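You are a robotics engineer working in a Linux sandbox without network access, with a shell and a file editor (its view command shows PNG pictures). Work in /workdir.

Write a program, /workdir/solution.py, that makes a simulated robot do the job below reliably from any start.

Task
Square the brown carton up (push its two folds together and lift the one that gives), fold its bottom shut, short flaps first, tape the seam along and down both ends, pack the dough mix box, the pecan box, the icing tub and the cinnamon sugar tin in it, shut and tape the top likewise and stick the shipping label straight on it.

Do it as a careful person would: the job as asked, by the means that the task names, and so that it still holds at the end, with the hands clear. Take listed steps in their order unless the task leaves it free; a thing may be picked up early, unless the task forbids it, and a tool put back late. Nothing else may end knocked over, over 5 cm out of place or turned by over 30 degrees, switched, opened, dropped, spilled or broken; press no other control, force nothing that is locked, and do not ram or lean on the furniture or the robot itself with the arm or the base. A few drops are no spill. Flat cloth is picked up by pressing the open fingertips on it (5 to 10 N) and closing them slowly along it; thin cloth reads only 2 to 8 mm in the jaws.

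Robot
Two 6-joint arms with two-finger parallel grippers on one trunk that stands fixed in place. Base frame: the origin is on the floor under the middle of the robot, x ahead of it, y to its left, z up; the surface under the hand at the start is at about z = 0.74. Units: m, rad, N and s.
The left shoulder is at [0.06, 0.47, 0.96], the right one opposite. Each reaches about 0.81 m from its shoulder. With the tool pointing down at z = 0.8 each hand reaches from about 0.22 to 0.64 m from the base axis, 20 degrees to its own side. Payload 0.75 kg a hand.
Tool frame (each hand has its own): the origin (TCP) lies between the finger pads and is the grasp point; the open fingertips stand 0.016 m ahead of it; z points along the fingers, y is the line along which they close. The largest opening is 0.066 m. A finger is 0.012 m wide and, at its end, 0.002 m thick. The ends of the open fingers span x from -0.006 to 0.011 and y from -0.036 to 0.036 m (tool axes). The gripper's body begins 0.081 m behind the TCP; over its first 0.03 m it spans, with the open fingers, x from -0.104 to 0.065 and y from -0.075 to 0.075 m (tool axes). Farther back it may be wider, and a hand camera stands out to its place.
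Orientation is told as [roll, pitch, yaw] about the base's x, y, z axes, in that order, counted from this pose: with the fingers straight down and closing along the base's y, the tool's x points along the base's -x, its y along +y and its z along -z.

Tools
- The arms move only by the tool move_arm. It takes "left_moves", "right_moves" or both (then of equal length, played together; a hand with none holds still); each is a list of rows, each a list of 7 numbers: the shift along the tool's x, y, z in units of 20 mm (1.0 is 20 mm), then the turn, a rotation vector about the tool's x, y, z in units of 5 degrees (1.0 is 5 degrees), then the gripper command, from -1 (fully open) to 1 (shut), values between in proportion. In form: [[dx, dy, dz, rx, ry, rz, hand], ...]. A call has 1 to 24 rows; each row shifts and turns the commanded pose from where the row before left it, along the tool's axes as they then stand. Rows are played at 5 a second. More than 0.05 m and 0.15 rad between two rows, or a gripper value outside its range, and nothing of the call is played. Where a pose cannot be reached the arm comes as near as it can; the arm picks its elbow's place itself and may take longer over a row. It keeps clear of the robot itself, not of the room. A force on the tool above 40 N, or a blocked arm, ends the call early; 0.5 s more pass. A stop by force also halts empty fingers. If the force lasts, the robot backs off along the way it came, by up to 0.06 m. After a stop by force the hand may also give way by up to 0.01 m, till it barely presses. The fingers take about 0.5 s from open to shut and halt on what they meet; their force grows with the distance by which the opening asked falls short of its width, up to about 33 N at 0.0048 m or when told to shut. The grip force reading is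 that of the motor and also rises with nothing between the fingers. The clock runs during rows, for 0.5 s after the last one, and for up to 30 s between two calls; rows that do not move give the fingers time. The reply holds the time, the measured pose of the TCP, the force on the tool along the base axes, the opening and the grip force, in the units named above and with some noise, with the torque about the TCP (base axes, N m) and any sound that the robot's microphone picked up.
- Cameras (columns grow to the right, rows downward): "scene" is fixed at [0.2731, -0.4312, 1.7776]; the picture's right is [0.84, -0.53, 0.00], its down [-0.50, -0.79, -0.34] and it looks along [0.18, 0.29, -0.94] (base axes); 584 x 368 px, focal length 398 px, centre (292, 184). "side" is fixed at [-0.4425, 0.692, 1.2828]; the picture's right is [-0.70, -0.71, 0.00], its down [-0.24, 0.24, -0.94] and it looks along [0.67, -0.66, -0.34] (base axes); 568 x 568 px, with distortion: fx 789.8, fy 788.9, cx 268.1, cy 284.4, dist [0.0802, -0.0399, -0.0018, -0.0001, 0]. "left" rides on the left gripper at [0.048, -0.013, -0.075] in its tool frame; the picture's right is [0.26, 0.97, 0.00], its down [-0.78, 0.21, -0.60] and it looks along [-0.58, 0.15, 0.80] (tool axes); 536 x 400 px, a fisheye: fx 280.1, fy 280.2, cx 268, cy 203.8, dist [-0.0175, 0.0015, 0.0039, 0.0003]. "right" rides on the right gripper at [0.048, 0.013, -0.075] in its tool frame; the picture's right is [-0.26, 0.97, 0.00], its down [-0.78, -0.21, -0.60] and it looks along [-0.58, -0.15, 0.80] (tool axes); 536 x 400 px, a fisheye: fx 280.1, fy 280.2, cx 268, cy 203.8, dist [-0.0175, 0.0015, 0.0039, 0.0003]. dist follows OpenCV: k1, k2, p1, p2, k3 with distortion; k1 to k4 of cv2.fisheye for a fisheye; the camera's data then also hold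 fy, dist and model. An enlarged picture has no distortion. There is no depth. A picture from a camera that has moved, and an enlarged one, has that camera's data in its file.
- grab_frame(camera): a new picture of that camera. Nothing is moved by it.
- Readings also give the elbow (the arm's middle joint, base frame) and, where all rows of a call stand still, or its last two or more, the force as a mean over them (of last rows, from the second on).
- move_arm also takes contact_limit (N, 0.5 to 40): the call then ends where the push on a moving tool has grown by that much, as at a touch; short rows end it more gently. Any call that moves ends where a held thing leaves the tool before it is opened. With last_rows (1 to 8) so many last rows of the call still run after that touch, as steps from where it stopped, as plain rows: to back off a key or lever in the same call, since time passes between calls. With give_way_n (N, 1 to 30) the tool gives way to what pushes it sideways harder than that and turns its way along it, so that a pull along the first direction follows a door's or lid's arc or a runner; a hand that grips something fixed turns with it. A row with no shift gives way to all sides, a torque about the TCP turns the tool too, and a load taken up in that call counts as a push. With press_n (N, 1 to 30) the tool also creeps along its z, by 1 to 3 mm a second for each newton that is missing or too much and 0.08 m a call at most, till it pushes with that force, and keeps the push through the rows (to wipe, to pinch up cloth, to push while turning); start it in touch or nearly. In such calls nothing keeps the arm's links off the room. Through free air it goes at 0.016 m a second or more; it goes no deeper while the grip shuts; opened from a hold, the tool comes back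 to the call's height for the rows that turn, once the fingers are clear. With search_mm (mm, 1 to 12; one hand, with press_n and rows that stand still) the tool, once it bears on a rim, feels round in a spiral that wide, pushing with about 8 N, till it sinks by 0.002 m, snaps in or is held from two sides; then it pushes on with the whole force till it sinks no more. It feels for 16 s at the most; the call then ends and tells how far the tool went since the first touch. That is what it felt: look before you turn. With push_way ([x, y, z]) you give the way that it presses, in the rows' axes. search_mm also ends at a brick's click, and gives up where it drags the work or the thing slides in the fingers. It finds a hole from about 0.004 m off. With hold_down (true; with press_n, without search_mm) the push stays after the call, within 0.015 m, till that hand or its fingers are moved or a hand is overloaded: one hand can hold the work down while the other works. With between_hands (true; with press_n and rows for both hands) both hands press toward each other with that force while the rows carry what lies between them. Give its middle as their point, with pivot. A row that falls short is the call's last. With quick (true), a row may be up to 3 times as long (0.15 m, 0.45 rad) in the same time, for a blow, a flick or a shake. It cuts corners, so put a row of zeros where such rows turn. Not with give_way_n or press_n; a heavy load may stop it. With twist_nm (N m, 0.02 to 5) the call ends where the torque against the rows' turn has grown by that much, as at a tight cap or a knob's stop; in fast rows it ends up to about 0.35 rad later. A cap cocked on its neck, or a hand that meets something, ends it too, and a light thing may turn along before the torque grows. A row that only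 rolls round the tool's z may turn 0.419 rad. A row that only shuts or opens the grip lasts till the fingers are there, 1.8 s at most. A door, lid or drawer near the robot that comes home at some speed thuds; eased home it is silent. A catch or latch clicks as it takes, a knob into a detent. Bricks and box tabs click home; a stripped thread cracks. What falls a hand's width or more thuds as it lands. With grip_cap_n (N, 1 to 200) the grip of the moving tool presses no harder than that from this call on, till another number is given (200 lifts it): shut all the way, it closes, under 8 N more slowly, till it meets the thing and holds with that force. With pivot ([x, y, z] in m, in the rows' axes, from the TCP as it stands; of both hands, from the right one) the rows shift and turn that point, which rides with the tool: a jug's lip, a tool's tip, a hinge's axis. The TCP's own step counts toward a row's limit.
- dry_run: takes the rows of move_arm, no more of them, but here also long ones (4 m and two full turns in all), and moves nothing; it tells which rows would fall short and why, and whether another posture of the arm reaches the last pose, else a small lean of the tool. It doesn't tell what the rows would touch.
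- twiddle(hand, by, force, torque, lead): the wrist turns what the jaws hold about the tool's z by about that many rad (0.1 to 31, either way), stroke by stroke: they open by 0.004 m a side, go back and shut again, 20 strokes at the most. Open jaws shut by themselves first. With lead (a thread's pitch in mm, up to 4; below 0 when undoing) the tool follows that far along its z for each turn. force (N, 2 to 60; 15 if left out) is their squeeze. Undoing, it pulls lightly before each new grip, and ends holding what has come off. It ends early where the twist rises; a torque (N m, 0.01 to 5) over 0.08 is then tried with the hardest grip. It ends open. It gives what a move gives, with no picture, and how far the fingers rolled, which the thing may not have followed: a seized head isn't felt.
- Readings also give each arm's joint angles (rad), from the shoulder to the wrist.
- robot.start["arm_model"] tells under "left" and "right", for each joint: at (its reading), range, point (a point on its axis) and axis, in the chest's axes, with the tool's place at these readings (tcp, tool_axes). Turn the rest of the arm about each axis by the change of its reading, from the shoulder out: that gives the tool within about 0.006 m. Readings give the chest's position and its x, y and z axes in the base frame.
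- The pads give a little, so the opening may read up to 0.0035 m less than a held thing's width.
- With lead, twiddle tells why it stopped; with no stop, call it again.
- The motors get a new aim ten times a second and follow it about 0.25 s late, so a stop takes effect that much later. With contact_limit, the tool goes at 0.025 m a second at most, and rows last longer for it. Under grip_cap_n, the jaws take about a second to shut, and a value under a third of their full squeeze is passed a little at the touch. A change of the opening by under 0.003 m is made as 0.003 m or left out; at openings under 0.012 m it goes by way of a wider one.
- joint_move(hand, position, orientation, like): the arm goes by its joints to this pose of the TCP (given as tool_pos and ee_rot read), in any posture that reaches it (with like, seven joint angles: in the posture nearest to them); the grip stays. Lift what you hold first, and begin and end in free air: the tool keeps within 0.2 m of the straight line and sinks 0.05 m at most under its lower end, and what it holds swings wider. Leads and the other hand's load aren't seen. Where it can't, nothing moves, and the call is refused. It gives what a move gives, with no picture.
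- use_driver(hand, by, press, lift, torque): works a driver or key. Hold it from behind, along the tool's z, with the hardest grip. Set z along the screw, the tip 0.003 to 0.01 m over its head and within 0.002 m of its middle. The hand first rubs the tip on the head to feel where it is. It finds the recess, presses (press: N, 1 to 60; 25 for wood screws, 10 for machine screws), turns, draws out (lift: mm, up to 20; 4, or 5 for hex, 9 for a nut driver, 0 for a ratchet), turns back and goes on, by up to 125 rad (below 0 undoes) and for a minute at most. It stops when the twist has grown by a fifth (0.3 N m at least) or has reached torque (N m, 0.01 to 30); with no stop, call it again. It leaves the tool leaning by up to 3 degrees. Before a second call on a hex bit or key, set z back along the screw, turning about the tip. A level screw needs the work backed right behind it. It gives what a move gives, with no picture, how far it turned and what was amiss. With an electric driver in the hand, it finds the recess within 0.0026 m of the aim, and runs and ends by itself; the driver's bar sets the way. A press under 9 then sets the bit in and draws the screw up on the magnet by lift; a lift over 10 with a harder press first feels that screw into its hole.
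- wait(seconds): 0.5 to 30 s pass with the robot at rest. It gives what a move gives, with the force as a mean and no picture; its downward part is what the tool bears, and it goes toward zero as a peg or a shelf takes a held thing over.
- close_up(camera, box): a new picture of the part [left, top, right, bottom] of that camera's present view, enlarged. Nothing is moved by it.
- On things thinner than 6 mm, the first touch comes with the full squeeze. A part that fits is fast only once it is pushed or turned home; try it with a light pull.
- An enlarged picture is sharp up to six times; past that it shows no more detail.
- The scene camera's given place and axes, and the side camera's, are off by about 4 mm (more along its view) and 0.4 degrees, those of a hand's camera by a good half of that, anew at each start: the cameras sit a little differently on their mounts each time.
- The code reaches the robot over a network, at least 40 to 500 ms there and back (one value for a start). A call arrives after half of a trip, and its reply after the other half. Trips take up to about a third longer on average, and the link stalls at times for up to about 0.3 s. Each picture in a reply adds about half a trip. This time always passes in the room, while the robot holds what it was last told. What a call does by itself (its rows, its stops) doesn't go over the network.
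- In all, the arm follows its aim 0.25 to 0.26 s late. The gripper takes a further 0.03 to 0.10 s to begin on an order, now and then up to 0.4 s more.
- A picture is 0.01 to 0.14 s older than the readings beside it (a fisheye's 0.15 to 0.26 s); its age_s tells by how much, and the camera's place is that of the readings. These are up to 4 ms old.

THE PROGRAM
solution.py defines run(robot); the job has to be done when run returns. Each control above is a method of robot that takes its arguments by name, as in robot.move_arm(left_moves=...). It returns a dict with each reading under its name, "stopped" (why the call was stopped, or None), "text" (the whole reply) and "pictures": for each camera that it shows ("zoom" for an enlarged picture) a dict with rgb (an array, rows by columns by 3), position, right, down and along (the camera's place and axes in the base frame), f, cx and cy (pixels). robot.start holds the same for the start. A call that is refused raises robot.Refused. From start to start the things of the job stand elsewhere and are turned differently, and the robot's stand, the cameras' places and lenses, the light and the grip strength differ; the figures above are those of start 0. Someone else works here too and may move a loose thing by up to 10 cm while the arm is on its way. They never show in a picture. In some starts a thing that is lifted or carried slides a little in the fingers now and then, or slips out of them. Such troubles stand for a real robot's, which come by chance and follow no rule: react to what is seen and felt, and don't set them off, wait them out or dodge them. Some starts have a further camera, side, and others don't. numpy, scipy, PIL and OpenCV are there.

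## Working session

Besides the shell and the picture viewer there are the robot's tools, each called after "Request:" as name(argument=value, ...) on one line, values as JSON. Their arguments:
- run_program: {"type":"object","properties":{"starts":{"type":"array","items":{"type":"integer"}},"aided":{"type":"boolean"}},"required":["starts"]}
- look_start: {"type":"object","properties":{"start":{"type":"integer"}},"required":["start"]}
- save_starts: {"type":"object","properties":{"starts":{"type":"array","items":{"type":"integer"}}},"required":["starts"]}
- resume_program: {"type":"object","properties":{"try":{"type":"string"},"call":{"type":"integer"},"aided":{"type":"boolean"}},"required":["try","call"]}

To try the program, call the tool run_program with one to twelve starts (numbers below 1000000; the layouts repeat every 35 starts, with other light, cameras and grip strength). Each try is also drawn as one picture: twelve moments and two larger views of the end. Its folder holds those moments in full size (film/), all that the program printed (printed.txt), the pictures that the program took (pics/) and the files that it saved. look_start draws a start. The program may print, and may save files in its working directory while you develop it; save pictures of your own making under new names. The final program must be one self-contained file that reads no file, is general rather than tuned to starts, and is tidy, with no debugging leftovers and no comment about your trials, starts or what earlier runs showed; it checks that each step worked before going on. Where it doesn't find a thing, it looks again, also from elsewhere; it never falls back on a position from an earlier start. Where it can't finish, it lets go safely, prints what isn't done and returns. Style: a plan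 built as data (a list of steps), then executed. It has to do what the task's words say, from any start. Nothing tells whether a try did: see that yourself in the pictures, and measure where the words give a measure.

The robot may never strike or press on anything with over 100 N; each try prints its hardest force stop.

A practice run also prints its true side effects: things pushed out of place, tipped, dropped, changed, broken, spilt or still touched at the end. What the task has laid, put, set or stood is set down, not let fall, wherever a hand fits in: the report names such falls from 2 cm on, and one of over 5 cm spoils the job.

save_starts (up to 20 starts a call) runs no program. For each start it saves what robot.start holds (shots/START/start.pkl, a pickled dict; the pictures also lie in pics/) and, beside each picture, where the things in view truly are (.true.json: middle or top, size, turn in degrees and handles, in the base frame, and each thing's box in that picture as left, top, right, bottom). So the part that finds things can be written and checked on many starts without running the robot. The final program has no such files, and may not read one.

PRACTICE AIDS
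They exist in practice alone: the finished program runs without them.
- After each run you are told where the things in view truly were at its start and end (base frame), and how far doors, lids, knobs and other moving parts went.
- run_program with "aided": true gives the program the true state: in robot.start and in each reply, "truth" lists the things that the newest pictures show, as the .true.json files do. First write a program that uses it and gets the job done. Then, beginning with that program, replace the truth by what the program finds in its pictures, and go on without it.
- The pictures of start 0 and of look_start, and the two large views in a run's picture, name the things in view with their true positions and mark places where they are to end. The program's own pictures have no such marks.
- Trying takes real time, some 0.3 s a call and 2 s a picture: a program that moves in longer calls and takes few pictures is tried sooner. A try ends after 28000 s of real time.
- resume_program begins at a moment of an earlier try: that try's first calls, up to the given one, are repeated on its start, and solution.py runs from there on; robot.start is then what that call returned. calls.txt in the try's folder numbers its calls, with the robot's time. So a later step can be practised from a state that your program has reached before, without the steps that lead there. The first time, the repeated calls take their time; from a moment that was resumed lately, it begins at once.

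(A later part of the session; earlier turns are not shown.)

Request:
run_program(starts=[213,214,216,218,219,224,226,228,231,232,239,241], aided=true)

```text
start 213: the program ran to its end; ended at 462 s after 298 calls; force stops 0; side effects: kit mix is still touched; kit pecans is still touched; kit icing is still touched; kit sugar is still touched; picture: runs/134_start213/film.png
truly, at the start (base frame, m): brown carton middle [0.457, -0.083, 0.742], turned -89.0 degrees; dough mix box middle [0.44, 0.229, 0.779], turned -87.0 degrees; brown carton inside top [0.408, -0.084, 0.828], turned -89.0 degrees; pecan box middle [0.348, 0.135, 0.771], turned -87.0 degrees; icing tub middle [0.35, 0.255, 0.774], turned -90.0 degrees; cinnamon sugar tin middle [0.44, 0.114, 0.78], turned -90.0 degrees; shipping label middle [0.556, 0.182, 0.815], turned -80.0 degrees; brown carton front bottom flap middle [0.359, -0.085, 0.742], turned to 0.0 degrees (shut 90.0, open 0.0); brown carton left bottom flap middle [0.362, -0.049, 0.749], turned to 0.0 degrees (shut 90.0, open 0.0); brown carton back bottom flap middle [0.361, -0.254, 0.752], turned to 0.0 degrees (shut 90.0, open 0.0); packing board middle [0.394, 0.187, 0.742], turned -90.0 degrees; brown carton left wall middle [0.457, -0.048, 0.749], turned to 2.0 degrees (shut 90.0, open 0.0); brown carton right bottom flap middle [0.365, -0.289, 0.745], turned to -0.0 degrees (shut 90.0, open 0.0); brown carton back wall middle [0.459, -0.253, 0.752], turned to 178.0 degrees (shut 90.0, open 0.0); brown carton left top flap middle [0.552, -0.047, 0.749], turned to 0.0 degrees (shut 90.0, open 0.0); brown carton front top flap middle [0.556, -0.082, 0.742], turned to 0.0 degrees (shut 90.0, open 0.0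)
truly, at the end (base frame, m): brown carton middle [0.439, -0.121, 0.742], turned -79.0 degrees; dough mix box middle [0.094, -0.057, 0.867], turned -150.0 degrees; brown carton inside top [0.391, -0.13, 0.828], turned -79.0 degrees; pecan box middle [-0.037, 0.062, 0.859], turned 179.0 degrees; icing tub middle [0.095, 0.065, 0.862], turned 180.0 degrees; cinnamon sugar tin middle [-0.032, -0.059, 0.868], turned -179.0 degrees; shipping label middle [0.556, 0.182, 0.815], turned -80.0 degrees; brown carton back bottom flap middle [0.374, -0.306, 0.752], turned to 0.0 degrees (shut 90.0, open 0.0); red tape gun middle [0.475, -0.465, 0.769], turned -3.0 degrees; brown carton back wall middle [0.471, -0.288, 0.752], turned to 178.0 degrees (shut 90.0, open 0.0); packing board middle [0.394, 0.187, 0.742], turned -90.0 degrees
truly, parts that move: brown carton front bottom flap turns from 90 (shut) to 0 (open) degrees: 0 at the start, 0 to 0 on the way, 0 at the end; brown carton left bottom flap turns from 90 (shut) to 0 (open) degrees: 0 at the start, 0 to 0 on the way, 0 at the end; brown carton back bottom flap turns from 90 (shut) to 0 (open) degrees: 0 at the start, 0 to 0 on the way, 0 at the end; brown carton left wall turns from 90 (shut) to 0 (open) degrees: 2 at the start, 2 to 2 on the way, 2 at the end; brown carton right bottom flap turns from 90 (shut) to 0 (open) degrees: -0 at the start, -0 to -0 on the way, 0 at the end; brown carton back wall turns from 90 (shut) to 0 (open) degrees: 178 at the start, 178 to 178 on the way, 178 at the end; brown carton left top flap turns from 90 (shut) to 0 (open) degrees: 0 at the start, 0 to 0 on the way, 0 at the end; brown carton front top flap turns from 90 (shut) to 0 (open) degrees: 0 at the start, 0 to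 0 on the way, 0 at the end
226 the fold does not give
244 there is no room for the hands at the folds
259 there is no room for the hands at the folds
274 there is no room for the hands at the folds
289 there is no room for the hands at the folds

start 214: the program ran to its end; ended at 1256 s after 978 calls; force stops 0; side effects: none; picture: runs/134_start214/film.png
truly, at the start (base frame, m): brown carton middle [0.435, -0.012, 0.742], turned -91.0 degrees; dough mix box middle [0.462, 0.276, 0.779], turned -95.0 degrees; brown carton inside top [0.385, -0.012, 0.828], turned -91.0 degrees; pecan box middle [0.358, 0.195, 0.771], turned -95.0 degrees; icing tub middle [0.376, 0.313, 0.774], turned -98.0 degrees; cinnamon sugar tin middle [0.446, 0.162, 0.78], turned -98.0 degrees; shipping label middle [0.577, 0.268, 0.815], turned -74.0 degrees; brown carton front bottom flap middle [0.336, -0.011, 0.742], turned to 0.0 degrees (shut 90.0, open 0.0); brown carton left bottom flap middle [0.34, 0.024, 0.749], turned to 0.0 degrees (shut 90.0, open 0.0); brown carton back bottom flap middle [0.334, -0.181, 0.752], turned to 0.0 degrees (shut 90.0, open 0.0); brown carton right bottom flap middle [0.338, -0.216, 0.745], turned to -0.0 degrees (shut 90.0, open 0.0); packing board middle [0.41, 0.24, 0.742], turned -98.0 degrees; brown carton left wall middle [0.435, 0.023, 0.749], turned to 2.0 degrees (shut 90.0, open 0.0); brown carton back wall middle [0.433, -0.182, 0.752], turned to 178.0 degrees (shut 90.0, open 0.0); brown carton right wall middle [0.433, -0.218, 0.745], turned to 2.0 degrees (shut 90.0, open 0.0); label feeder middle [0.602, 0.275, 0.777], turned -74.0 degrees
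truly, at the end (base frame, m): brown carton middle [0.45, -0.12, 0.797], turned -45.0 degrees; dough mix box middle [0.389, -0.245, 0.781], turned 136.0 degrees; pecan box middle [0.379, -0.116, 0.773], turned 136.0 degrees; icing tub middle [0.322, -0.165, 0.776], turned -143.0 degrees; shipping label middle [0.372, -0.2, 0.855], turned -134.0 degrees; brown carton back top flap middle [0.355, -0.209, 0.853], turned to 90.1 degrees (shut 90.0, open 0.0); brown carton back wall middle [0.324, -0.239, 0.797], turned to 88.6 degrees (shut 90.0, open 0.0); brown carton right top flap middle [0.444, -0.235, 0.849], turned to 89.9 degrees (shut 90.0, open 0.0); red tape gun middle [0.496, -0.451, 0.769], turned -17.0 degrees; brown carton right wall middle [0.473, -0.266, 0.797], turned to 91.4 degrees (shut 90.0, open 0.0); brown carton front top flap middle [0.42, -0.15, 0.853], turned to 90.2 degrees (shut 90.0, open 0.0); brown carton left top flap middle [0.331, -0.125, 0.849], turned to 89.9 degrees (shut 90.0, open 0.0); packing board middle [0.41, 0.24, 0.742], turned -98.0 degrees; brown carton back bottom flap middle [0.355, -0.209, 0.742], turned to 90.0 degrees (shut 90.0, open 0.0); brown carton right bottom flap middle [0.444, -0.235, 0.745], turned to 89.7 degrees (shut 90.0, open 0.0)
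truly, parts that move: brown carton front bottom flap turns from 90 (shut) to 0 (open) degrees: 0 at the start, -1.3 to 90.3 on the way, 90 at the end; brown carton left bottom flap turns from 90 (shut) to 0 (open) degrees: 0 at the start, 0 to 105 on the way, 89.7 at the end; brown carton back bottom flap turns from 90 (shut) to 0 (open) degrees: 0 at the start, -27.5 to 90.3 on the way, 90 at the end; brown carton right bottom flap turns from 90 (shut) to 0 (open) degrees: -0 at the start, -0 to 98.6 on the way, 89.7 at the end; brown carton left wall turns from 90 (shut) to 0 (open) degrees: 2 at the start, 2 to 135 on the way, 91.4 at the end; brown carton back wall turns from 90 (shut) to 0 (open) degrees: 178 at the start, 45 to 178 on the way, 88.6 at the end; brown carton right wall turns from 90 (shut) to 0 (open) degrees: 2 at the start, 2 to 135 on the way, 91.4 at the end; brown carton left top flap turns from 90 (shut) to 0 (open) degrees: 0 at the start, 0 to 104.6 on the way, 89.9 at the end

start 216: the program ran to its end; ended at 1265 s after 977 calls; force stops 0; side effects: none; picture: runs/134_start216/film.png
truly, at the start (base frame, m): brown carton middle [0.41, -0.035, 0.742], turned -90.0 degrees; dough mix box middle [0.396, 0.268, 0.779], turned -87.0 degrees; brown carton inside top [0.36, -0.035, 0.828], turned -90.0 degrees; pecan box middle [0.304, 0.173, 0.771], turned -87.0 degrees; icing tub middle [0.306, 0.293, 0.774], turned -90.0 degrees; cinnamon sugar tin middle [0.396, 0.153, 0.78], turned -90.0 degrees; shipping label middle [0.514, 0.21, 0.815], turned -90.0 degrees; brown carton left bottom flap middle [0.315, 0.0, 0.749], turned to 0.0 degrees (shut 90.0, open 0.0); brown carton front bottom flap middle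 [0.311, -0.035, 0.742], turned to 0.0 degrees (shut 90.0, open 0.0); brown carton left wall middle [0.41, 0.0, 0.749], turned to 2.0 degrees (shut 90.0, open 0.0); brown carton back bottom flap middle [0.311, -0.205, 0.752], turned to 0.0 degrees (shut 90.0, open 0.0); brown carton back wall middle [0.41, -0.205, 0.752], turned to 178.0 degrees (shut 90.0, open 0.0); brown carton right bottom flap middle [0.315, -0.24, 0.745], turned to -0.0 degrees (shut 90.0, open 0.0); brown carton left top flap middle [0.505, 0.0, 0.749], turned to 0.0 degrees (shut 90.0, open 0.0); brown carton front top flap middle [0.509, -0.035, 0.742], turned to 0.0 degrees (shut 90.0, open 0.0); packing board middle [0.35, 0.225, 0.742], turned -90.0 degrees
truly, at the end (base frame, m): brown carton middle [0.46, -0.12, 0.797], turned -44.0 degrees; dough mix box middle [0.405, -0.241, 0.781], turned 138.0 degrees; pecan box middle [0.394, -0.115, 0.773], turned 139.0 degrees; icing tub middle [0.336, -0.163, 0.776], turned -164.0 degrees; shipping label middle [0.369, -0.21, 0.855], turned -135.0 degrees; brown carton back top flap middle [0.366, -0.211, 0.853], turned to 90.1 degrees (shut 90.0, open 0.0); red tape gun middle [0.434, -0.454, 0.769], turned 18.0 degrees; brown carton back wall middle [0.336, -0.242, 0.797], turned to 88.6 degrees (shut 90.0, open 0.0); brown carton right top flap middle [0.455, -0.235, 0.849], turned to 89.9 degrees (shut 90.0, open 0.0); brown carton right wall middle [0.486, -0.266, 0.797], turned to 91.4 degrees (shut 90.0, open 0.0); packing board middle [0.35, 0.225, 0.742], turned -90.0 degrees; brown carton left top flap middle [0.341, -0.127, 0.849], turned to 89.9 degrees (shut 90.0, open 0.0); brown carton front top flap middle [0.43, -0.151,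 0.853], turned to 90.2 degrees (shut 90.0, open 0.0); brown carton back bottom flap middle [0.366, -0.211, 0.742], turned to 90.0 degrees (shut 90.0, open 0.0); brown carton right bottom flap middle [0.455, -0.235, 0.745], turned to 89.7 degrees (shut 90.0, open 0.0); brown carton left wall middle [0.31, -0.097, 0.797], turned to 91.4 degrees (shut 90.0, open 0.0)
truly, parts that move: brown carton left bottom flap turns from 90 (shut) to 0 (open) degrees: 0 at the start, 0 to 102.3 on the way, 89.7 at the end; brown carton front bottom flap turns from 90 (shut) to 0 (open) degrees: 0 at the start, -1.4 to 90.3 on the way, 90 at the end; brown carton left wall turns from 90 (shut) to 0 (open) degrees: 2 at the start, 2 to 135 on the way, 91.4 at the end; brown carton back bottom flap turns from 90 (shut) to 0 (open) degrees: 0 at the start, -27 to 90.3 on the way, 90 at the end; brown carton back wall turns from 90 (shut) to 0 (open) degrees: 178 at the start, 45 to 178 on the way, 88.6 at the end; brown carton right bottom flap turns from 90 (shut) to 0 (open) degrees: -0 at the start, -0 to 97.7 on the way, 89.7 at the end; brown carton left top flap turns from 90 (shut) to 0 (open) degrees: 0 at the start, 0 to 102.4 on the way, 89.9 at the end; brown carton front top flap turns from 90 (shut) to 0 (open) degrees: 0 at the start, -49.2 to 90.3 on the way, 90.2 at the end

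start 218: the program ran to its end; ended at 1660 s after 1239 calls; force stops 0; side effects: kit label is still touched; picture: runs/134_start218/film.png
truly, at the start (base frame, m): brown carton middle [0.467, -0.194, 0.742], turned -104.0 degrees; dough mix box middle [0.404, 0.221, 0.779], turned -79.0 degrees; brown carton inside top [0.419, -0.182, 0.828], turned -104.0 degrees; pecan box middle [0.325, 0.114, 0.771], turned -79.0 degrees; icing tub middle [0.311, 0.234, 0.774], turned -82.0 degrees; cinnamon sugar tin middle [0.419, 0.107, 0.78], turned -82.0 degrees; shipping label middle [0.596, 0.075, 0.815], turned -56.0 degrees; packing board middle [0.364, 0.172, 0.742], turned -82.0 degrees; brown carton front bottom flap middle [0.371, -0.17, 0.742], turned to 0.0 degrees (shut 90.0, open 0.0); brown carton left bottom flap middle [0.383, -0.137, 0.749], turned to 0.0 degrees (shut 90.0, open 0.0); brown carton back bottom flap middle [0.33, -0.335, 0.752], turned to 0.0 degrees (shut 90.0, open 0.0); brown carton left wall middle [0.476, -0.16, 0.749], turned to 2.0 degrees (shut 90.0, open 0.0); brown carton back wall middle [0.426, -0.359, 0.752], turned to 178.0 degrees (shut 90.0, open 0.0); brown carton right bottom flap middle [0.326, -0.37, 0.745], turned to -0.0 degrees (shut 90.0, open 0.0); label feeder middle [0.617, 0.09, 0.777], turned -56.0 degrees; brown carton front top flap middle [0.563, -0.218, 0.742], turned to 0.0 degrees (shut 90.0, open 0.0)
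truly, at the end (base frame, m): brown carton middle [0.454, -0.112, 0.797], turned -45.0 degrees; dough mix box middle [0.397, -0.233, 0.781], turned 135.0 degrees; pecan box middle [0.387, -0.107, 0.773], turned 136.0 degrees; icing tub middle [0.33, -0.156, 0.776], turned 143.0 degrees; cinnamon sugar tin middle [0.46, -0.184, 0.782], turned 18.0 degrees; shipping label middle [0.265, 0.494, 0.984], turned 93.0 degrees; brown carton back top flap middle [0.357, -0.199, 0.853], turned to 89.9 degrees (shut 90.0, open 0.0); brown carton back wall middle [0.326, -0.229, 0.797], turned to 88.0 degrees (shut 90.0, open 0.0); red tape gun middle [0.47, -0.58, 0.769], turned 26.0 degrees; brown carton right wall middle [0.476, -0.258, 0.797], turned to 92.0 degrees (shut 90.0, open 0.0); brown carton front top flap middle [0.424, -0.142, 0.853], turned to 90.3 degrees (shut 90.0, open 0.0); brown carton left top flap middle [0.334, -0.116, 0.849], turned to 90.0 degrees (shut 90.0, open 0.0); brown carton back bottom flap middle [0.357, -0.199, 0.742], turned to 90.0 degrees (shut 90.0, open 0.0); brown carton right bottom flap middle [0.447, -0.226, 0.745], turned to 89.7 degrees (shut 90.0, open 0.0); packing board middle [0.364, 0.172, 0.742], turned -83.0 degrees
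truly, parts that move: brown carton front bottom flap turns from 90 (shut) to 0 (open) degrees: 0 at the start, -1.2 to 90.3 on the way, 90 at the end; brown carton left bottom flap turns from 90 (shut) to 0 (open) degrees: 0 at the start, 0 to 102.7 on the way, 89.7 at the end; brown carton back bottom flap turns from 90 (shut) to 0 (open) degrees: 0 at the start, -27.3 to 90.3 on the way, 90 at the end; brown carton left wall turns from 90 (shut) to 0 (open) degrees: 2 at the start, 2 to 135 on the way, 92 at the end; brown carton back wall turns from 90 (shut) to 0 (open) degrees: 178 at the start, 45 to 178 on the way, 88 at the end; brown carton right bottom flap turns from 90 (shut) to 0 (open) degrees: -0 at the start, -0 to 105 on the way, 89.7 at the end; brown carton front top flap turns from 90 (shut) to 0 (open) degrees: 0 at the start, -40.7 to 90.3 on the way, 90.3 at the end; brown carton left top flap turns from 90 (shut) to 0 (open) degrees: 0 at the start, 0 to 106.4 on the way, 90 at the end
933 the seam is not taped all along
1112 the label is not in the hand
1158 the left hand has no free way within its reach
1193 the left hand has no free way within its reach
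1215 the left hand has no free way within its reach
1229 the carton is not to be seen as it should be

start 219: the program ran to its end; ended at 1530 s after 1000 calls; force stops 0; side effects: none; picture: runs/134_start219/film.png
truly, at the start (base frame, m): brown carton middle [0.472, -0.148, 0.742], turned -85.0 degrees; dough mix box middle [0.489, 0.261, 0.779], turned -78.0 degrees; brown carton inside top [0.423, -0.152, 0.829], turned -85.0 degrees; pecan box middle [0.412, 0.154, 0.771], turned -78.0 degrees; icing tub middle [0.396, 0.273, 0.774], turned -81.0 degrees; cinnamon sugar tin middle [0.506, 0.148, 0.78], turned -81.0 degrees; shipping label middle [0.622, 0.17, 0.815], turned -59.0 degrees; brown carton left bottom flap middle [0.375, -0.121, 0.749], turned to 0.0 degrees (shut 90.0, open 0.0); brown carton front bottom flap middle [0.374, -0.157, 0.742], turned to -0.0 degrees (shut 90.0, open 0.0); brown carton left wall middle [0.47, -0.113, 0.749], turned to 2.0 degrees (shut 90.0, open 0.0); brown carton back bottom flap middle [0.388, -0.326, 0.752], turned to 0.0 degrees (shut 90.0, open 0.0); brown carton right bottom flap middle [0.395, -0.36, 0.745], turned to -0.0 degrees (shut 90.0, open 0.0); brown carton back wall middle [0.486, -0.318, 0.752], turned to 178.0 degrees (shut 90.0, open 0.0); brown carton left top flap middle [0.564, -0.106, 0.749], turned to 0.0 degrees (shut 90.0, open 0.0)
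truly, at the end (base frame, m): brown carton middle [0.484, -0.119, 0.797], turned -44.0 degrees; dough mix box middle [0.422, -0.244, 0.781], turned 137.0 degrees; icing tub middle [0.354, -0.166, 0.776], turned -122.0 degrees; shipping label middle [0.392, -0.209, 0.855], turned -132.0 degrees; brown carton back top flap middle [0.39, -0.21, 0.853], turned to 90.1 degrees (shut 90.0, open 0.0); brown carton back wall middle [0.36, -0.241, 0.797], turned to 88.6 degrees (shut 90.0, open 0.0); brown carton right top flap middle [0.479, -0.234, 0.849], turned to 89.9 degrees (shut 90.0, open 0.0); brown carton right wall middle [0.51, -0.264, 0.797], turned to 91.4 degrees (shut 90.0, open 0.0); brown carton left top flap middle [0.365, -0.126, 0.849], turned to 89.9 degrees (shut 90.0, open 0.0); brown carton front top flap middle [0.454, -0.15, 0.853], turned to 90.2 degrees (shut 90.0, open 0.0); red tape gun middle [0.56, -0.51, 0.769], turned 30.0 degrees; brown carton back bottom flap middle [0.39, -0.21, 0.742], turned to 90.0 degrees (shut 90.0, open 0.0); brown carton right bottom flap middle [0.479, -0.234, 0.745], turned to 89.7 degrees (shut 90.0, open 0.0); packing board middle [0.45, 0.212, 0.742], turned -81.0 degrees
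truly, parts that move: brown carton left bottom flap turns from 90 (shut) to 0 (open) degrees: 0 at the start, 0 to 104.1 on the way, 89.7 at the end; brown carton front bottom flap turns from 90 (shut) to 0 (open) degrees: -0 at the start, -1.4 to 90.3 on the way, 90 at the end; brown carton left wall turns from 90 (shut) to 0 (open) degrees: 2 at the start, 2 to 135 on the way, 91.4 at the end; brown carton back bottom flap turns from 90 (shut) to 0 (open) degrees: 0 at the start, -26.9 to 90.3 on the way, 90 at the end; brown carton right bottom flap turns from 90 (shut) to 0 (open) degrees: -0 at the start, -0 to 97.6 on the way, 89.7 at the end; brown carton back wall turns from 90 (shut) to 0 (open) degrees: 178 at the start, 45 to 178 on the way, 88.6 at the end; brown carton left top flap turns from 90 (shut) to 0 (open) degrees: 0 at the start, -0.8 to 100.1 on the way, 89.9 at the end; brown carton right wall turns from 90 (shut) to 0 (open) degrees: 2 at the start, 2 to 135 on the way, 91.4 at the end

start 224: the program ran to its end; ended at 1347 s after 1024 calls; force stops 0; side effects: none; picture: runs/134_start224/film.png
truly, at the start (base frame, m): brown carton middle [0.376, -0.228, 0.742], turned -73.0 degrees; dough mix box middle [0.427, 0.166, 0.779], turned -84.0 degrees; brown carton inside top [0.329, -0.242, 0.828], turned -73.0 degrees; pecan box middle [0.34, 0.067, 0.771], turned -84.0 degrees; icing tub middle [0.336, 0.187, 0.774], turned -87.0 degrees; cinnamon sugar tin middle [0.433, 0.052, 0.78], turned -87.0 degrees; shipping label middle [0.521, 0.068, 0.815], turned -97.0 degrees; brown carton left bottom flap middle [0.275, -0.222, 0.749], turned to 0.0 degrees (shut 90.0, open 0.0); brown carton left wall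 middle [0.366, -0.194, 0.749], turned to 2.0 degrees (shut 90.0, open 0.0); brown carton front bottom flap middle [0.282, -0.256, 0.742], turned to 0.0 degrees (shut 90.0, open 0.0); packing board middle [0.383, 0.121, 0.742], turned -87.0 degrees; brown carton left top flap middle [0.457, -0.167, 0.749], turned to 0.0 degrees (shut 90.0, open 0.0); brown carton front top flap middle [0.471, -0.199, 0.742], turned to 0.0 degrees (shut 90.0, open 0.0); label feeder middle [0.547, 0.064, 0.777], turned -97.0 degrees; brown carton back bottom flap middle [0.331, -0.419, 0.752], turned to 0.0 degrees (shut 90.0, open 0.0); brown carton back wall middle [0.425, -0.39, 0.752], turned to 178.0 degrees (shut 90.0, open 0.0)
truly, at the end (base frame, m): brown carton middle [0.462, -0.111, 0.797], turned -44.0 degrees; dough mix box middle [0.401, -0.235, 0.781], turned 138.0 degrees; pecan box middle [0.392, -0.11, 0.773], turned 135.0 degrees; icing tub middle [0.336, -0.16, 0.776], turned 170.0 degrees; cinnamon sugar tin middle [0.465, -0.184, 0.782], turned -37.0 degrees; shipping label middle [0.376, -0.203, 0.855], turned -134.0 degrees; brown carton back top flap middle [0.367, -0.2, 0.853], turned to 90.1 degrees (shut 90.0, open 0.0); brown carton back wall middle [0.337, -0.231, 0.797], turned to 87.9 degrees (shut 90.0, open 0.0); brown carton right top flap middle [0.457, -0.224, 0.849], turned to 89.9 degrees (shut 90.0, open 0.0); red tape gun middle [0.483, -0.6, 0.769], turned 11.0 degrees; brown carton right wall middle [0.487, -0.255, 0.797], turned to 92.1 degrees (shut 90.0, open 0.0); brown carton left top flap middle [0.342, -0.117, 0.849], turned to 89.9 degrees (shut 90.0, open 0.0); brown carton front top flap middle [0.432, -0.142, 0.853], turned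 to 90.2 degrees (shut 90.0, open 0.0); brown carton back bottom flap middle [0.367, -0.2, 0.742], turned to 90.0 degrees (shut 90.0, open 0.0)
truly, parts that move: brown carton left bottom flap turns from 90 (shut) to 0 (open) degrees: 0 at the start, 0 to 105 on the way, 89.7 at the end; brown carton left wall turns from 90 (shut) to 0 (open) degrees: 2 at the start, 2 to 135 on the way, 92.1 at the end; brown carton front bottom flap turns from 90 (shut) to 0 (open) degrees: 0 at the start, -1.4 to 90.3 on the way, 90 at the end; brown carton left top flap turns from 90 (shut) to 0 (open) degrees: 0 at the start, 0 to 105.5 on the way, 89.9 at the end; brown carton front top flap turns from 90 (shut) to 0 (open) degrees: 0 at the start, -50.1 to 90.3 on the way, 90.2 at the end; brown carton back bottom flap turns from 90 (shut) to 0 (open) degrees: 0 at the start, -27.6 to 90.3 on the way, 90 at the end; brown carton back wall turns from 90 (shut) to 0 (open) degrees: 178 at the start, 45 to 178 on the way, 87.9 at the end; brown carton back top flap turns from 90 (shut) to 0 (open) degrees: 0 at the start, -52.4 to 90.3 on the way, 90.1 at the end

start 226: the program ran to its end; ended at 1276 s after 1011 calls; force stops 0; side effects: none; picture: runs/134_start226/film.png
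truly, at the start (base frame, m): brown carton middle [0.431, -0.074, 0.742], turned -81.0 degrees; dough mix box middle [0.353, 0.255, 0.779], turned 83.0 degrees; brown carton inside top [0.382, -0.082, 0.828], turned -81.0 degrees; pecan box middle [0.46, 0.332, 0.771], turned 83.0 degrees; icing tub middle [0.437, 0.214, 0.774], turned 80.0 degrees; cinnamon sugar tin middle [0.373, 0.368, 0.78], turned 80.0 degrees; shipping label middle [0.603, 0.167, 0.815], turned -82.0 degrees; brown carton left bottom flap middle [0.332, -0.054, 0.749], turned to 0.0 degrees (shut 90.0, open 0.0); brown carton front bottom flap middle [0.333, -0.089, 0.742], turned to 0.0 degrees (shut 90.0, open 0.0); packing board middle [0.406, 0.289, 0.742], turned 80.0 degrees; brown carton left wall middle [0.426, -0.039, 0.749], turned to 2.0 degrees (shut 90.0, open 0.0); brown carton back bottom flap middle [0.359, -0.257, 0.752], turned to 0.0 degrees (shut 90.0, open 0.0); brown carton back wall middle [0.457, -0.242, 0.752], turned to 178.0 degrees (shut 90.0, open 0.0); brown carton left top flap middle [0.52, -0.025, 0.749], turned to 0.0 degrees (shut 90.0, open 0.0); brown carton front top flap middle [0.529, -0.059, 0.742], turned to 0.0 degrees (shut 90.0, open 0.0); brown carton right bottom flap middle [0.368, -0.291, 0.745], turned to -0.0 degrees (shut 90.0, open 0.0)
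truly, at the end (base frame, m): brown carton middle [0.443, -0.128, 0.797], turned -43.0 degrees; dough mix box middle [0.38, -0.255, 0.781], turned 137.0 degrees; pecan box middle [0.369, -0.131, 0.773], turned -41.0 degrees; icing tub middle [0.313, -0.179, 0.776], turned 36.0 degrees; shipping label middle [0.35, -0.22, 0.855], turned -133.0 degrees; brown carton back top flap middle [0.351, -0.221, 0.853], turned to 90.1 degrees (shut 90.0, open 0.0); brown carton back wall middle [0.322, -0.252, 0.797], turned to 88.8 degrees (shut 90.0, open 0.0); brown carton right top flap middle [0.44, -0.243, 0.849], turned to 89.9 degrees (shut 90.0, open 0.0); red tape gun middle [0.478, -0.543, 0.769], turned 12.0 degrees; brown carton right wall middle [0.471, -0.273, 0.797], turned to 91.2 degrees (shut 90.0, open 0.0); packing board middle [0.406, 0.289, 0.742], turned 80.0 degrees; brown carton left top flap middle [0.324, -0.137, 0.849], turned to 89.9 degrees (shut 90.0, open 0.0); brown carton front top flap middle [0.413, -0.16, 0.853], turned to 90.2 degrees (shut 90.0, open 0.0); brown carton back bottom flap middle [0.351, -0.221, 0.742], turned to 90.0 degrees (shut 90.0, open 0.0); brown carton right bottom flap middle [0.44, -0.243, 0.745], turned to 89.7 degrees (shut 90.0, open 0.0); brown carton left wall middle [0.293, -0.107, 0.797], turned to 91.2 degrees (shut 90.0, open 0.0)
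truly, parts that move: brown carton left bottom flap turns from 90 (shut) to 0 (open) degrees: 0 at the start, 0 to 103.4 on the way, 89.7 at the end; brown carton front bottom flap turns from 90 (shut) to 0 (open) degrees: 0 at the start, -1.5 to 90.3 on the way, 90 at the end; brown carton left wall turns from 90 (shut) to 0 (open) degrees: 2 at the start, 2 to 135 on the way, 91.2 at the end; brown carton back bottom flap turns from 90 (shut) to 0 (open) degrees: 0 at the start, -26.3 to 90.3 on the way, 90 at the end; brown carton back wall turns from 90 (shut) to 0 (open) degrees: 178 at the start, 45 to 178 on the way, 88.8 at the end; brown carton left top flap turns from 90 (shut) to 0 (open) degrees: 0 at the start, -1.4 to 103.3 on the way, 89.9 at the end; brown carton front top flap turns from 90 (shut) to 0 (open) degrees: 0 at the start, -49 to 90.3 on the way, 90.2 at the end; brown carton right bottom flap turns from 90 (shut) to 0 (open) degrees: -0 at the start, -0 to 95.1 on the way, 89.7 at the end

start 228: the program ran to its end; ended at 1419 s after 1037 calls; force stops 0; side effects: none; picture: runs/134_start228/film.png
truly, at the start (base frame, m): brown carton middle [0.449, -0.265, 0.742], turned -95.0 degrees; dough mix box middle [0.433, 0.041, 0.779], turned -176.0 degrees; brown carton inside top [0.4, -0.261, 0.828], turned -95.0 degrees; pecan box middle [0.336, 0.131, 0.771], turned -176.0 degrees; icing tub middle [0.456, 0.131, 0.774], turned -179.0 degrees; cinnamon sugar tin middle [0.318, 0.039, 0.78], turned -179.0 degrees; shipping label middle [0.575, 0.002, 0.815], turned -116.0 degrees; packing board middle [0.389, 0.086, 0.742], turned -179.0 degrees; brown carton left bottom flap middle [0.357, -0.223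, 0.749], turned to 0.0 degrees (shut 90.0, open 0.0); brown carton front bottom flap middle [0.351, -0.258, 0.742], turned to 0.0 degrees (shut 90.0, open 0.0); label feeder middle [0.598, -0.01, 0.777], turned -116.0 degrees; brown carton left wall middle [0.452, -0.23, 0.749], turned to 2.0 degrees (shut 90.0, open 0.0); brown carton back bottom flap middle [0.337, -0.427, 0.752], turned to 0.0 degrees (shut 90.0, open 0.0); brown carton left top flap middle [0.547, -0.238, 0.749], turned to 0.0 degrees (shut 90.0, open 0.0); brown carton front top flap middle [0.548, -0.273, 0.742], turned to 0.0 degrees (shut 90.0, open 0.0); brown carton back wall middle [0.436, -0.435, 0.752], turned to 178.0 degrees (shut 90.0, open 0.0)
truly, at the end (base frame, m): brown carton middle [0.45, -0.106, 0.797], turned -43.0 degrees; dough mix box middle [0.395, -0.229, 0.781], turned 137.0 degrees; pecan box middle [0.379, -0.099, 0.773], turned 138.0 degrees; icing tub middle [0.327, -0.153, 0.776], turned 80.0 degrees; cinnamon sugar tin middle [0.458, -0.174, 0.782], turned -99.0 degrees; shipping label middle [0.363, -0.197, 0.855], turned -133.0 degrees; brown carton back top flap middle [0.356, -0.197, 0.853], turned to 90.1 degrees (shut 90.0, open 0.0); brown carton back wall middle [0.326, -0.228, 0.797], turned to 87.9 degrees (shut 90.0, open 0.0); brown carton right top flap middle [0.446, -0.22, 0.849], turned to 89.9 degrees (shut 90.0, open 0.0); brown carton right wall middle [0.477, -0.251, 0.797], turned to 92.1 degrees (shut 90.0, open 0.0); brown carton left top flap middle [0.33, -0.114, 0.849], turned to 89.9 degrees (shut 90.0, open 0.0); brown carton front top flap middle [0.42, -0.137, 0.853], turned to 90.2 degrees (shut 90.0, open 0.0); brown carton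 back bottom flap middle [0.356, -0.197, 0.742], turned to 90.0 degrees (shut 90.0, open 0.0); red tape gun middle [0.511, -0.666, 0.769], turned 19.0 degrees; brown carton right bottom flap middle [0.446, -0.22, 0.745], turned to 89.7 degrees (shut 90.0, open 0.0)
truly, parts that move: brown carton left bottom flap turns from 90 (shut) to 0 (open) degrees: 0 at the start, -0.5 to 103.7 on the way, 89.7 at the end; brown carton front bottom flap turns from 90 (shut) to 0 (open) degrees: 0 at the start, -1.4 to 90.3 on the way, 90 at the end; brown carton left wall turns from 90 (shut) to 0 (open) degrees: 2 at the start, 2 to 135 on the way, 92.1 at the end; brown carton back bottom flap turns from 90 (shut) to 0 (open) degrees: 0 at the start, -26.2 to 90.3 on the way, 90 at the end; brown carton left top flap turns from 90 (shut) to 0 (open) degrees: 0 at the start, -0.4 to 105.3 on the way, 89.9 at the end; brown carton front top flap turns from 90 (shut) to 0 (open) degrees: 0 at the start, -46.7 to 90.3 on the way, 90.2 at the end; brown carton back wall turns from 90 (shut) to 0 (open) degrees: 178 at the start, 45 to 178 on the way, 87.9 at the end; brown carton right bottom flap turns from 90 (shut) to 0 (open) degrees: -0 at the start, -0 to 95.7 on the way, 89.7 at the end

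start 231: the program ran to its end; ended at 1497 s after 980 calls; force stops 0; side effects: none; picture: runs/134_start231/film.png
truly, at the start (base frame, m): brown carton middle [0.373, -0.06, 0.742], turned -79.0 degrees; dough mix box middle [0.326, 0.194, 0.779], turned 116.0 degrees; brown carton inside top [0.324, -0.07, 0.828], turned -79.0 degrees; pecan box middle [0.374, 0.318, 0.771], turned 116.0 degrees; icing tub middle [0.419, 0.206, 0.774], turned 113.0 degrees; cinnamon sugar tin middle [0.282, 0.3, 0.78], turned 113.0 degrees; shipping label middle [0.52, 0.24, 0.815], turned -85.0 degrees; brown carton left wall middle [0.366, -0.025, 0.749], turned to 2.0 degrees (shut 90.0, open 0.0); brown carton left bottom flap middle [0.273, -0.044, 0.749], turned to 0.0 degrees (shut 90.0, open 0.0); brown carton front bottom flap middle [0.276, -0.079, 0.742], turned to 0.0 degrees (shut 90.0, open 0.0); brown carton left top flap middle [0.459, -0.007, 0.749], turned to 0.0 degrees (shut 90.0, open 0.0); label feeder middle [0.546, 0.243, 0.777], turned -85.0 degrees; brown carton front top flap middle [0.47, -0.04, 0.742], turned to 0.0 degrees (shut 90.0, open 0.0); brown carton back wall middle [0.406, -0.226, 0.752], turned to 178.0 degrees (shut 90.0, open 0.0); brown carton back bottom flap middle [0.31, -0.246, 0.752], turned to 0.0 degrees (shut 90.0, open 0.0); packing board middle [0.352, 0.252, 0.742], turned 113.0 degrees
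truly, at the end (base frame, m): brown carton middle [0.466, -0.117, 0.797], turned -48.0 degrees; dough mix box middle [0.402, -0.239, 0.781], turned 132.0 degrees; pecan box middle [0.4, -0.109, 0.773], turned -48.0 degrees; icing tub middle [0.34, -0.157, 0.776], turned 66.0 degrees; cinnamon sugar tin middle [0.467, -0.193, 0.782], turned -118.0 degrees; shipping label middle [0.376, -0.198, 0.855], turned -145.0 degrees; red tape gun middle [0.428, -0.49, 0.769], turned 25.0 degrees; brown carton back top flap middle [0.367, -0.202, 0.853], turned to 90.1 degrees (shut 90.0, open 0.0); brown carton back wall middle [0.334, -0.231, 0.797], turned to 88.8 degrees (shut 90.0, open 0.0); brown carton right top flap middle [0.454, -0.232, 0.849], turned to 89.9 degrees (shut 90.0, open 0.0); packing board middle [0.352, 0.252, 0.742], turned 113.0 degrees; brown carton right wall middle [0.482, -0.265, 0.797], turned to 91.2 degrees (shut 90.0, open 0.0); brown carton front top flap middle [0.434, -0.146, 0.853], turned to 90.2 degrees (shut 90.0, open 0.0); brown carton left top flap middle [0.347, -0.116, 0.849], turned to 89.9 degrees (shut 90.0, open 0.0); brown carton back bottom flap middle [0.367, -0.202, 0.742], turned to 90.0 degrees (shut 90.0, open 0.0); brown carton right bottom flap middle [0.454, -0.232, 0.745], turned to 89.7 degrees (shut 90.0, open 0.0)
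truly, parts that move: brown carton left wall turns from 90 (shut) to 0 (open) degrees: 2 at the start, 2 to 135 on the way, 91.2 at the end; brown carton left bottom flap turns from 90 (shut) to 0 (open) degrees: 0 at the start, 0 to 109 on the way, 89.7 at the end; brown carton front bottom flap turns from 90 (shut) to 0 (open) degrees: 0 at the start, -1.2 to 90.3 on the way, 90 at the end; brown carton left top flap turns from 90 (shut) to 0 (open) degrees: 0 at the start, 0 to 99.3 on the way, 89.9 at the end; brown carton front top flap turns from 90 (shut) to 0 (open) degrees: 0 at the start, -42.9 to 90.3 on the way, 90.2 at the end; brown carton back wall turns from 90 (shut) to 0 (open) degrees: 178 at the start, 45 to 178 on the way, 88.8 at the end; brown carton back bottom flap turns from 90 (shut) to 0 (open) degrees: 0 at the start, -16.3 to 90.3 on the way, 90 at the end; brown carton back top flap turns from 90 (shut) to 0 (open) degrees: 0 at the start, -52.2 to 90.3 on the way, 90.1 at the end

start 232: the program ran to its end; ended at 1773 s after 1044 calls; force stops 0; side effects: none; picture: runs/134_start232/film.png
truly, at the start (base frame, m): brown carton middle [0.421, -0.211, 0.742], turned -68.0 degrees; dough mix box middle [0.326, 0.149, 0.779], turned 75.0 degrees; brown carton inside top [0.375, -0.23, 0.828], turned -68.0 degrees; pecan box middle [0.443, 0.211, 0.771], turned 75.0 degrees; icing tub middle [0.404, 0.098, 0.774], turned 72.0 degrees; cinnamon sugar tin middle [0.362, 0.259, 0.78], turned 72.0 degrees; shipping label middle [0.582, 0.085, 0.815], turned -124.0 degrees; brown carton left bottom flap middle [0.32, -0.215, 0.749], turned to 0.0 degrees (shut 90.0, open 0.0); brown carton left wall middle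 [0.407, -0.178, 0.749], turned to 2.0 degrees (shut 90.0, open 0.0); brown carton front bottom flap middle [0.329, -0.249, 0.742], turned to 0.0 degrees (shut 90.0, open 0.0); packing board middle [0.383, 0.176, 0.742], turned 72.0 degrees; brown carton left top flap middle [0.495, -0.142, 0.749], turned to 0.0 degrees (shut 90.0, open 0.0); brown carton front top flap middle [0.512, -0.173, 0.742], turned to 0.0 degrees (shut 90.0, open 0.0); brown carton back bottom flap middle [0.394, -0.406, 0.752], turned to 0.0 degrees (shut 90.0, open 0.0); brown carton back wall middle [0.486, -0.368, 0.752], turned to 178.0 degrees (shut 90.0, open 0.0); brown carton right bottom flap middle [0.411, -0.436, 0.745], turned to -0.0 degrees (shut 90.0, open 0.0)
truly, at the end (base frame, m): brown carton middle [0.456, -0.112, 0.797], turned -44.0 degrees; dough mix box middle [0.399, -0.239, 0.781], turned 138.0 degrees; shipping label middle [0.369, -0.205, 0.855], turned -133.0 degrees; brown carton back top flap middle [0.362, -0.204, 0.853], turned to 90.1 degrees (shut 90.0, open 0.0); brown carton back wall middle [0.333, -0.235, 0.797], turned to 88.5 degrees (shut 90.0, open 0.0); brown carton right top flap middle [0.452, -0.227, 0.849], turned to 89.9 degrees (shut 90.0, open 0.0); brown carton right wall middle [0.482, -0.258, 0.797], turned to 91.5 degrees (shut 90.0, open 0.0); red tape gun middle [0.513, -0.64, 0.769], turned 34.0 degrees; brown carton left top flap middle [0.336, -0.12, 0.849], turned to 89.9 degrees (shut 90.0, open 0.0); brown carton front top flap middle [0.426, -0.143, 0.853], turned to 90.2 degrees (shut 90.0, open 0.0); brown carton back bottom flap middle [0.362, -0.204, 0.742], turned to 90.0 degrees (shut 90.0, open 0.0); brown carton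 right bottom flap middle [0.452, -0.227, 0.745], turned to 89.7 degrees (shut 90.0, open 0.0); packing board middle [0.383, 0.176, 0.742], turned 72.0 degrees
truly, parts that move: brown carton left bottom flap turns from 90 (shut) to 0 (open) degrees: 0 at the start, 0 to 105.8 on the way, 89.7 at the end; brown carton left wall turns from 90 (shut) to 0 (open) degrees: 2 at the start, 2 to 135 on the way, 91.5 at the end; brown carton front bottom flap turns from 90 (shut) to 0 (open) degrees: 0 at the start, -1.4 to 90.3 on the way, 90 at the end; brown carton left top flap turns from 90 (shut) to 0 (open) degrees: 0 at the start, -1.4 to 106.3 on the way, 89.9 at the end; brown carton front top flap turns from 90 (shut) to 0 (open) degrees: 0 at the start, -47.2 to 90.3 on the way, 90.2 at the end; brown carton back bottom flap turns from 90 (shut) to 0 (open) degrees: 0 at the start, -27.8 to 90.3 on the way, 90 at the end; brown carton back wall turns from 90 (shut) to 0 (open) degrees: 178 at the start, 45 to 178 on the way, 88.5 at the end; brown carton right bottom flap turns from 90 (shut) to 0 (open) degrees: -0 at the start, -0 to 100.2 on the way, 89.7 at the end

start 239: the program ran to its end; ended at 816 s after 580 calls; force stops 0; side effects: kit mix is still touched; kit pecans is still touched; kit icing is still touched; kit sugar is still touched; picture: runs/134_start239/film.png
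truly, at the start (base frame, m): dough mix box middle [0.342, 0.12, 0.779], turned 92.0 degrees; brown carton inside top [0.424, -0.174, 0.828], turned -96.0 degrees; pecan box middle [0.436, 0.214, 0.771], turned 92.0 degrees; icing tub middle [0.432, 0.094, 0.774], turned 89.0 degrees; cinnamon sugar tin middle [0.344, 0.235, 0.78], turned 89.0 degrees; shipping label middle [0.544, 0.118, 0.815], turned -65.0 degrees; brown carton left bottom flap middle [0.383, -0.135, 0.749], turned to 0.0 degrees (shut 90.0, open 0.0); brown carton front bottom flap middle [0.375, -0.169, 0.742], turned to 0.0 degrees (shut 90.0, open 0.0); packing board middle [0.389, 0.163, 0.742], turned 89.0 degrees; brown carton back bottom flap middle [0.358, -0.338, 0.752], turned to 0.0 degrees (shut 90.0, open 0.0); brown carton left wall middle [0.477, -0.144, 0.749], turned to 2.0 degrees (shut 90.0, open 0.0); brown carton right bottom flap middle [0.358, -0.373, 0.745], turned to -0.0 degrees (shut 90.0, open 0.0); brown carton back wall middle [0.456, -0.348, 0.752], turned to 178.0 degrees (shut 90.0, open 0.0); label feeder middle [0.568, 0.129, 0.777], turned -65.0 degrees; brown carton right wall middle [0.452, -0.383, 0.745], turned to 2.0 degrees (shut 90.0, open 0.0); brown carton left top flap middle [0.571, -0.154, 0.749], turned to 0.0 degrees (shut 90.0, open 0.0)
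truly, at the end (base frame, m): brown carton middle [0.357, -0.261, 0.881], turned -37.0 degrees; dough mix box middle [0.079, -0.061, 0.867], turned 59.0 degrees; brown carton inside top [0.41, -0.192, 0.931], turned -37.0 degrees; icing tub middle [0.084, 0.059, 0.862], turned 59.0 degrees; shipping label middle [0.544, 0.118, 0.815], turned -65.0 degrees; brown carton front bottom flap middle [0.383, -0.227, 0.937], turned to 90.2 degrees (shut 90.0, open 0.0); brown carton right bottom flap middle [0.469, -0.239, 0.933], turned to 90.0 degrees (shut 90.0, open 0.0); brown carton front top flap middle [0.357, -0.261, 0.783], turned to 1.0 degrees (shut 90.0, open 0.0); brown carton right wall middle [0.504, -0.264, 0.881], turned to 92.1 degrees (shut 90.0, open 0.0); brown carton left bottom flap middle [0.345, -0.141, 0.933], turned to 90.0 degrees (shut 90.0, open 0.0); brown carton back bottom flap middle [0.431, -0.154, 0.937], turned to 90.3 degrees (shut 90.0, open 0.0); brown carton left wall middle [0.31, -0.116, 0.881], turned to 92.1 degrees (shut 90.0, open 0.0); red tape gun middle [0.462, -0.728, 0.785], turned 71.0 degrees; brown carton right top flap middle [0.504, -0.264, 0.787], turned to -0.0 degrees (shut 90.0, open 0.0); brown carton back wall middle [0.457, -0.119, 0.881], turned to 87.9 degrees (shut 90.0, open 0.0); brown carton left top flap middle [0.31, -0.116, 0.787], turned to -0.0 degrees (shut 90.0, open 0.0)
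truly, parts that move: brown carton left bottom flap turns from 90 (shut) to 0 (open) degrees: 0 at the start, 0 to 104.2 on the way, 90 at the end; brown carton front bottom flap turns from 90 (shut) to 0 (open) degrees: 0 at the start, -1.4 to 90.3 on the way, 90.2 at the end; brown carton back bottom flap turns from 90 (shut) to 0 (open) degrees: 0 at the start, -26.8 to 90.3 on the way, 90.3 at the end; brown carton left wall turns from 90 (shut) to 0 (open) degrees: 2 at the start, 2 to 135 on the way, 92.1 at the end; brown carton right bottom flap turns from 90 (shut) to 0 (open) degrees: -0 at the start, -0 to 101.3 on the way, 90 at the end; brown carton back wall turns from 90 (shut) to 0 (open) degrees: 178 at the start, 45 to 178 on the way, 87.9 at the end; brown carton right wall turns from 90 (shut) to 0 (open) degrees: 2 at the start, 2 to 135 on the way, 92.1 at the end; brown carton left top flap turns from 90 (shut) to 0 (open) degrees: 0 at the start, 0 to 0 on the way, -0 at the end
477 the right arm was stopped on its way: stopped (right hand): the held thing left the tool; the commanded pose is now the measured one
509 the right hand has no free way within its reach
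530 the right hand has no free way within its reach
551 the right hand has no free way within its reach
572 the right hand has no free way within its reach

start 241: the program ran to its end; ended at 1711 s after 1020 calls; force stops 0; side effects: none; picture: runs/134_start241/film.png
truly, at the start (base frame, m): brown carton middle [0.495, -0.218, 0.742], turned -68.0 degrees; dough mix box middle [0.374, 0.091, 0.779], turned 109.0 degrees; brown carton inside top [0.449, -0.236, 0.828], turned -68.0 degrees; pecan box middle [0.436, 0.207, 0.771], turned 109.0 degrees; icing tub middle [0.468, 0.092, 0.774], turned 106.0 degrees; cinnamon sugar tin middle [0.342, 0.201, 0.78], turned 106.0 degrees; shipping label middle [0.581, 0.023, 0.815], turned -86.0 degrees; brown carton left bottom flap middle [0.394, -0.22, 0.749], turned to 0.0 degrees (shut 90.0, open 0.0); brown carton front bottom flap middle [0.403, -0.254, 0.742], turned to 0.0 degrees (shut 90.0, open 0.0); brown carton left wall middle [0.482, -0.185, 0.749], turned to 2.0 degrees (shut 90.0, open 0.0); brown carton back bottom flap middle [0.466, -0.412, 0.752], turned to 0.0 degrees (shut 90.0, open 0.0); brown carton back wall middle [0.558, -0.376, 0.752], turned to 178.0 degrees (shut 90.0, open 0.0); brown carton left top flap middle [0.57, -0.15, 0.749], turned to 0.0 degrees (shut 90.0, open 0.0); brown carton right bottom flap middle [0.483, -0.443, 0.745], turned to -0.0 degrees (shut 90.0, open 0.0); brown carton front top flap middle [0.587, -0.181, 0.742], turned to 0.0 degrees (shut 90.0, open 0.0); brown carton back top flap middle [0.65, -0.339, 0.752], turned to 0.0 degrees (shut 90.0, open 0.0)
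truly, at the end (base frame, m): brown carton middle [0.447, -0.113, 0.797], turned -42.0 degrees; dough mix box middle [0.394, -0.239, 0.781], turned 139.0 degrees; icing tub middle [0.324, -0.162, 0.776], turned 0.0 degrees; shipping label middle [0.363, -0.206, 0.855], turned -131.0 degrees; brown carton back top flap middle [0.357, -0.207, 0.853], turned to 90.1 degrees (shut 90.0, open 0.0); brown carton back wall middle [0.328, -0.239, 0.797], turned to 88.6 degrees (shut 90.0, open 0.0); brown carton right top flap middle [0.447, -0.227, 0.849], turned to 89.9 degrees (shut 90.0, open 0.0); brown carton right wall middle [0.478, -0.257, 0.797], turned to 91.4 degrees (shut 90.0, open 0.0); brown carton left top flap middle [0.328, -0.124, 0.849], turned to 89.9 degrees (shut 90.0, open 0.0); brown carton front top flap middle [0.418, -0.145, 0.853], turned to 90.2 degrees (shut 90.0, open 0.0); red tape gun middle [0.514, -0.616, 0.769], turned 23.0 degrees; brown carton back bottom flap middle [0.357, -0.207, 0.742], turned to 90.0 degrees (shut 90.0, open 0.0); brown carton right bottom flap middle [0.447, -0.227, 0.745], turned to 89.7 degrees (shut 90.0, open 0.0); brown carton left wall middle [0.297, -0.094, 0.797], turned to 91.4 degrees (shut 90.0, open 0.0)
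truly, parts that move: brown carton left bottom flap turns from 90 (shut) to 0 (open) degrees: 0 at the start, 0 to 106.4 on the way, 89.7 at the end; brown carton front bottom flap turns from 90 (shut) to 0 (open) degrees: 0 at the start, -1.5 to 90.3 on the way, 90 at the end; brown carton left wall turns from 90 (shut) to 0 (open) degrees: 2 at the start, 2 to 135 on the way, 91.4 at the end; brown carton back bottom flap turns from 90 (shut) to 0 (open) degrees: 0 at the start, -16.6 to 90.3 on the way, 90 at the end; brown carton back wall turns from 90 (shut) to 0 (open) degrees: 178 at the start, 45 to 178 on the way, 88.6 at the end; brown carton left top flap turns from 90 (shut) to 0 (open) degrees: 0 at the start, 0 to 104.9 on the way, 89.9 at the end; brown carton right bottom flap turns from 90 (shut) to 0 (open) degrees: -0 at the start, -0 to 98.3 on the way, 89.7 at the end; brown carton front top flap turns from 90 (shut) to 0 (open) degrees: 0 at the start, -46.4 to 90.3 on the way, 90.2 at the end
```

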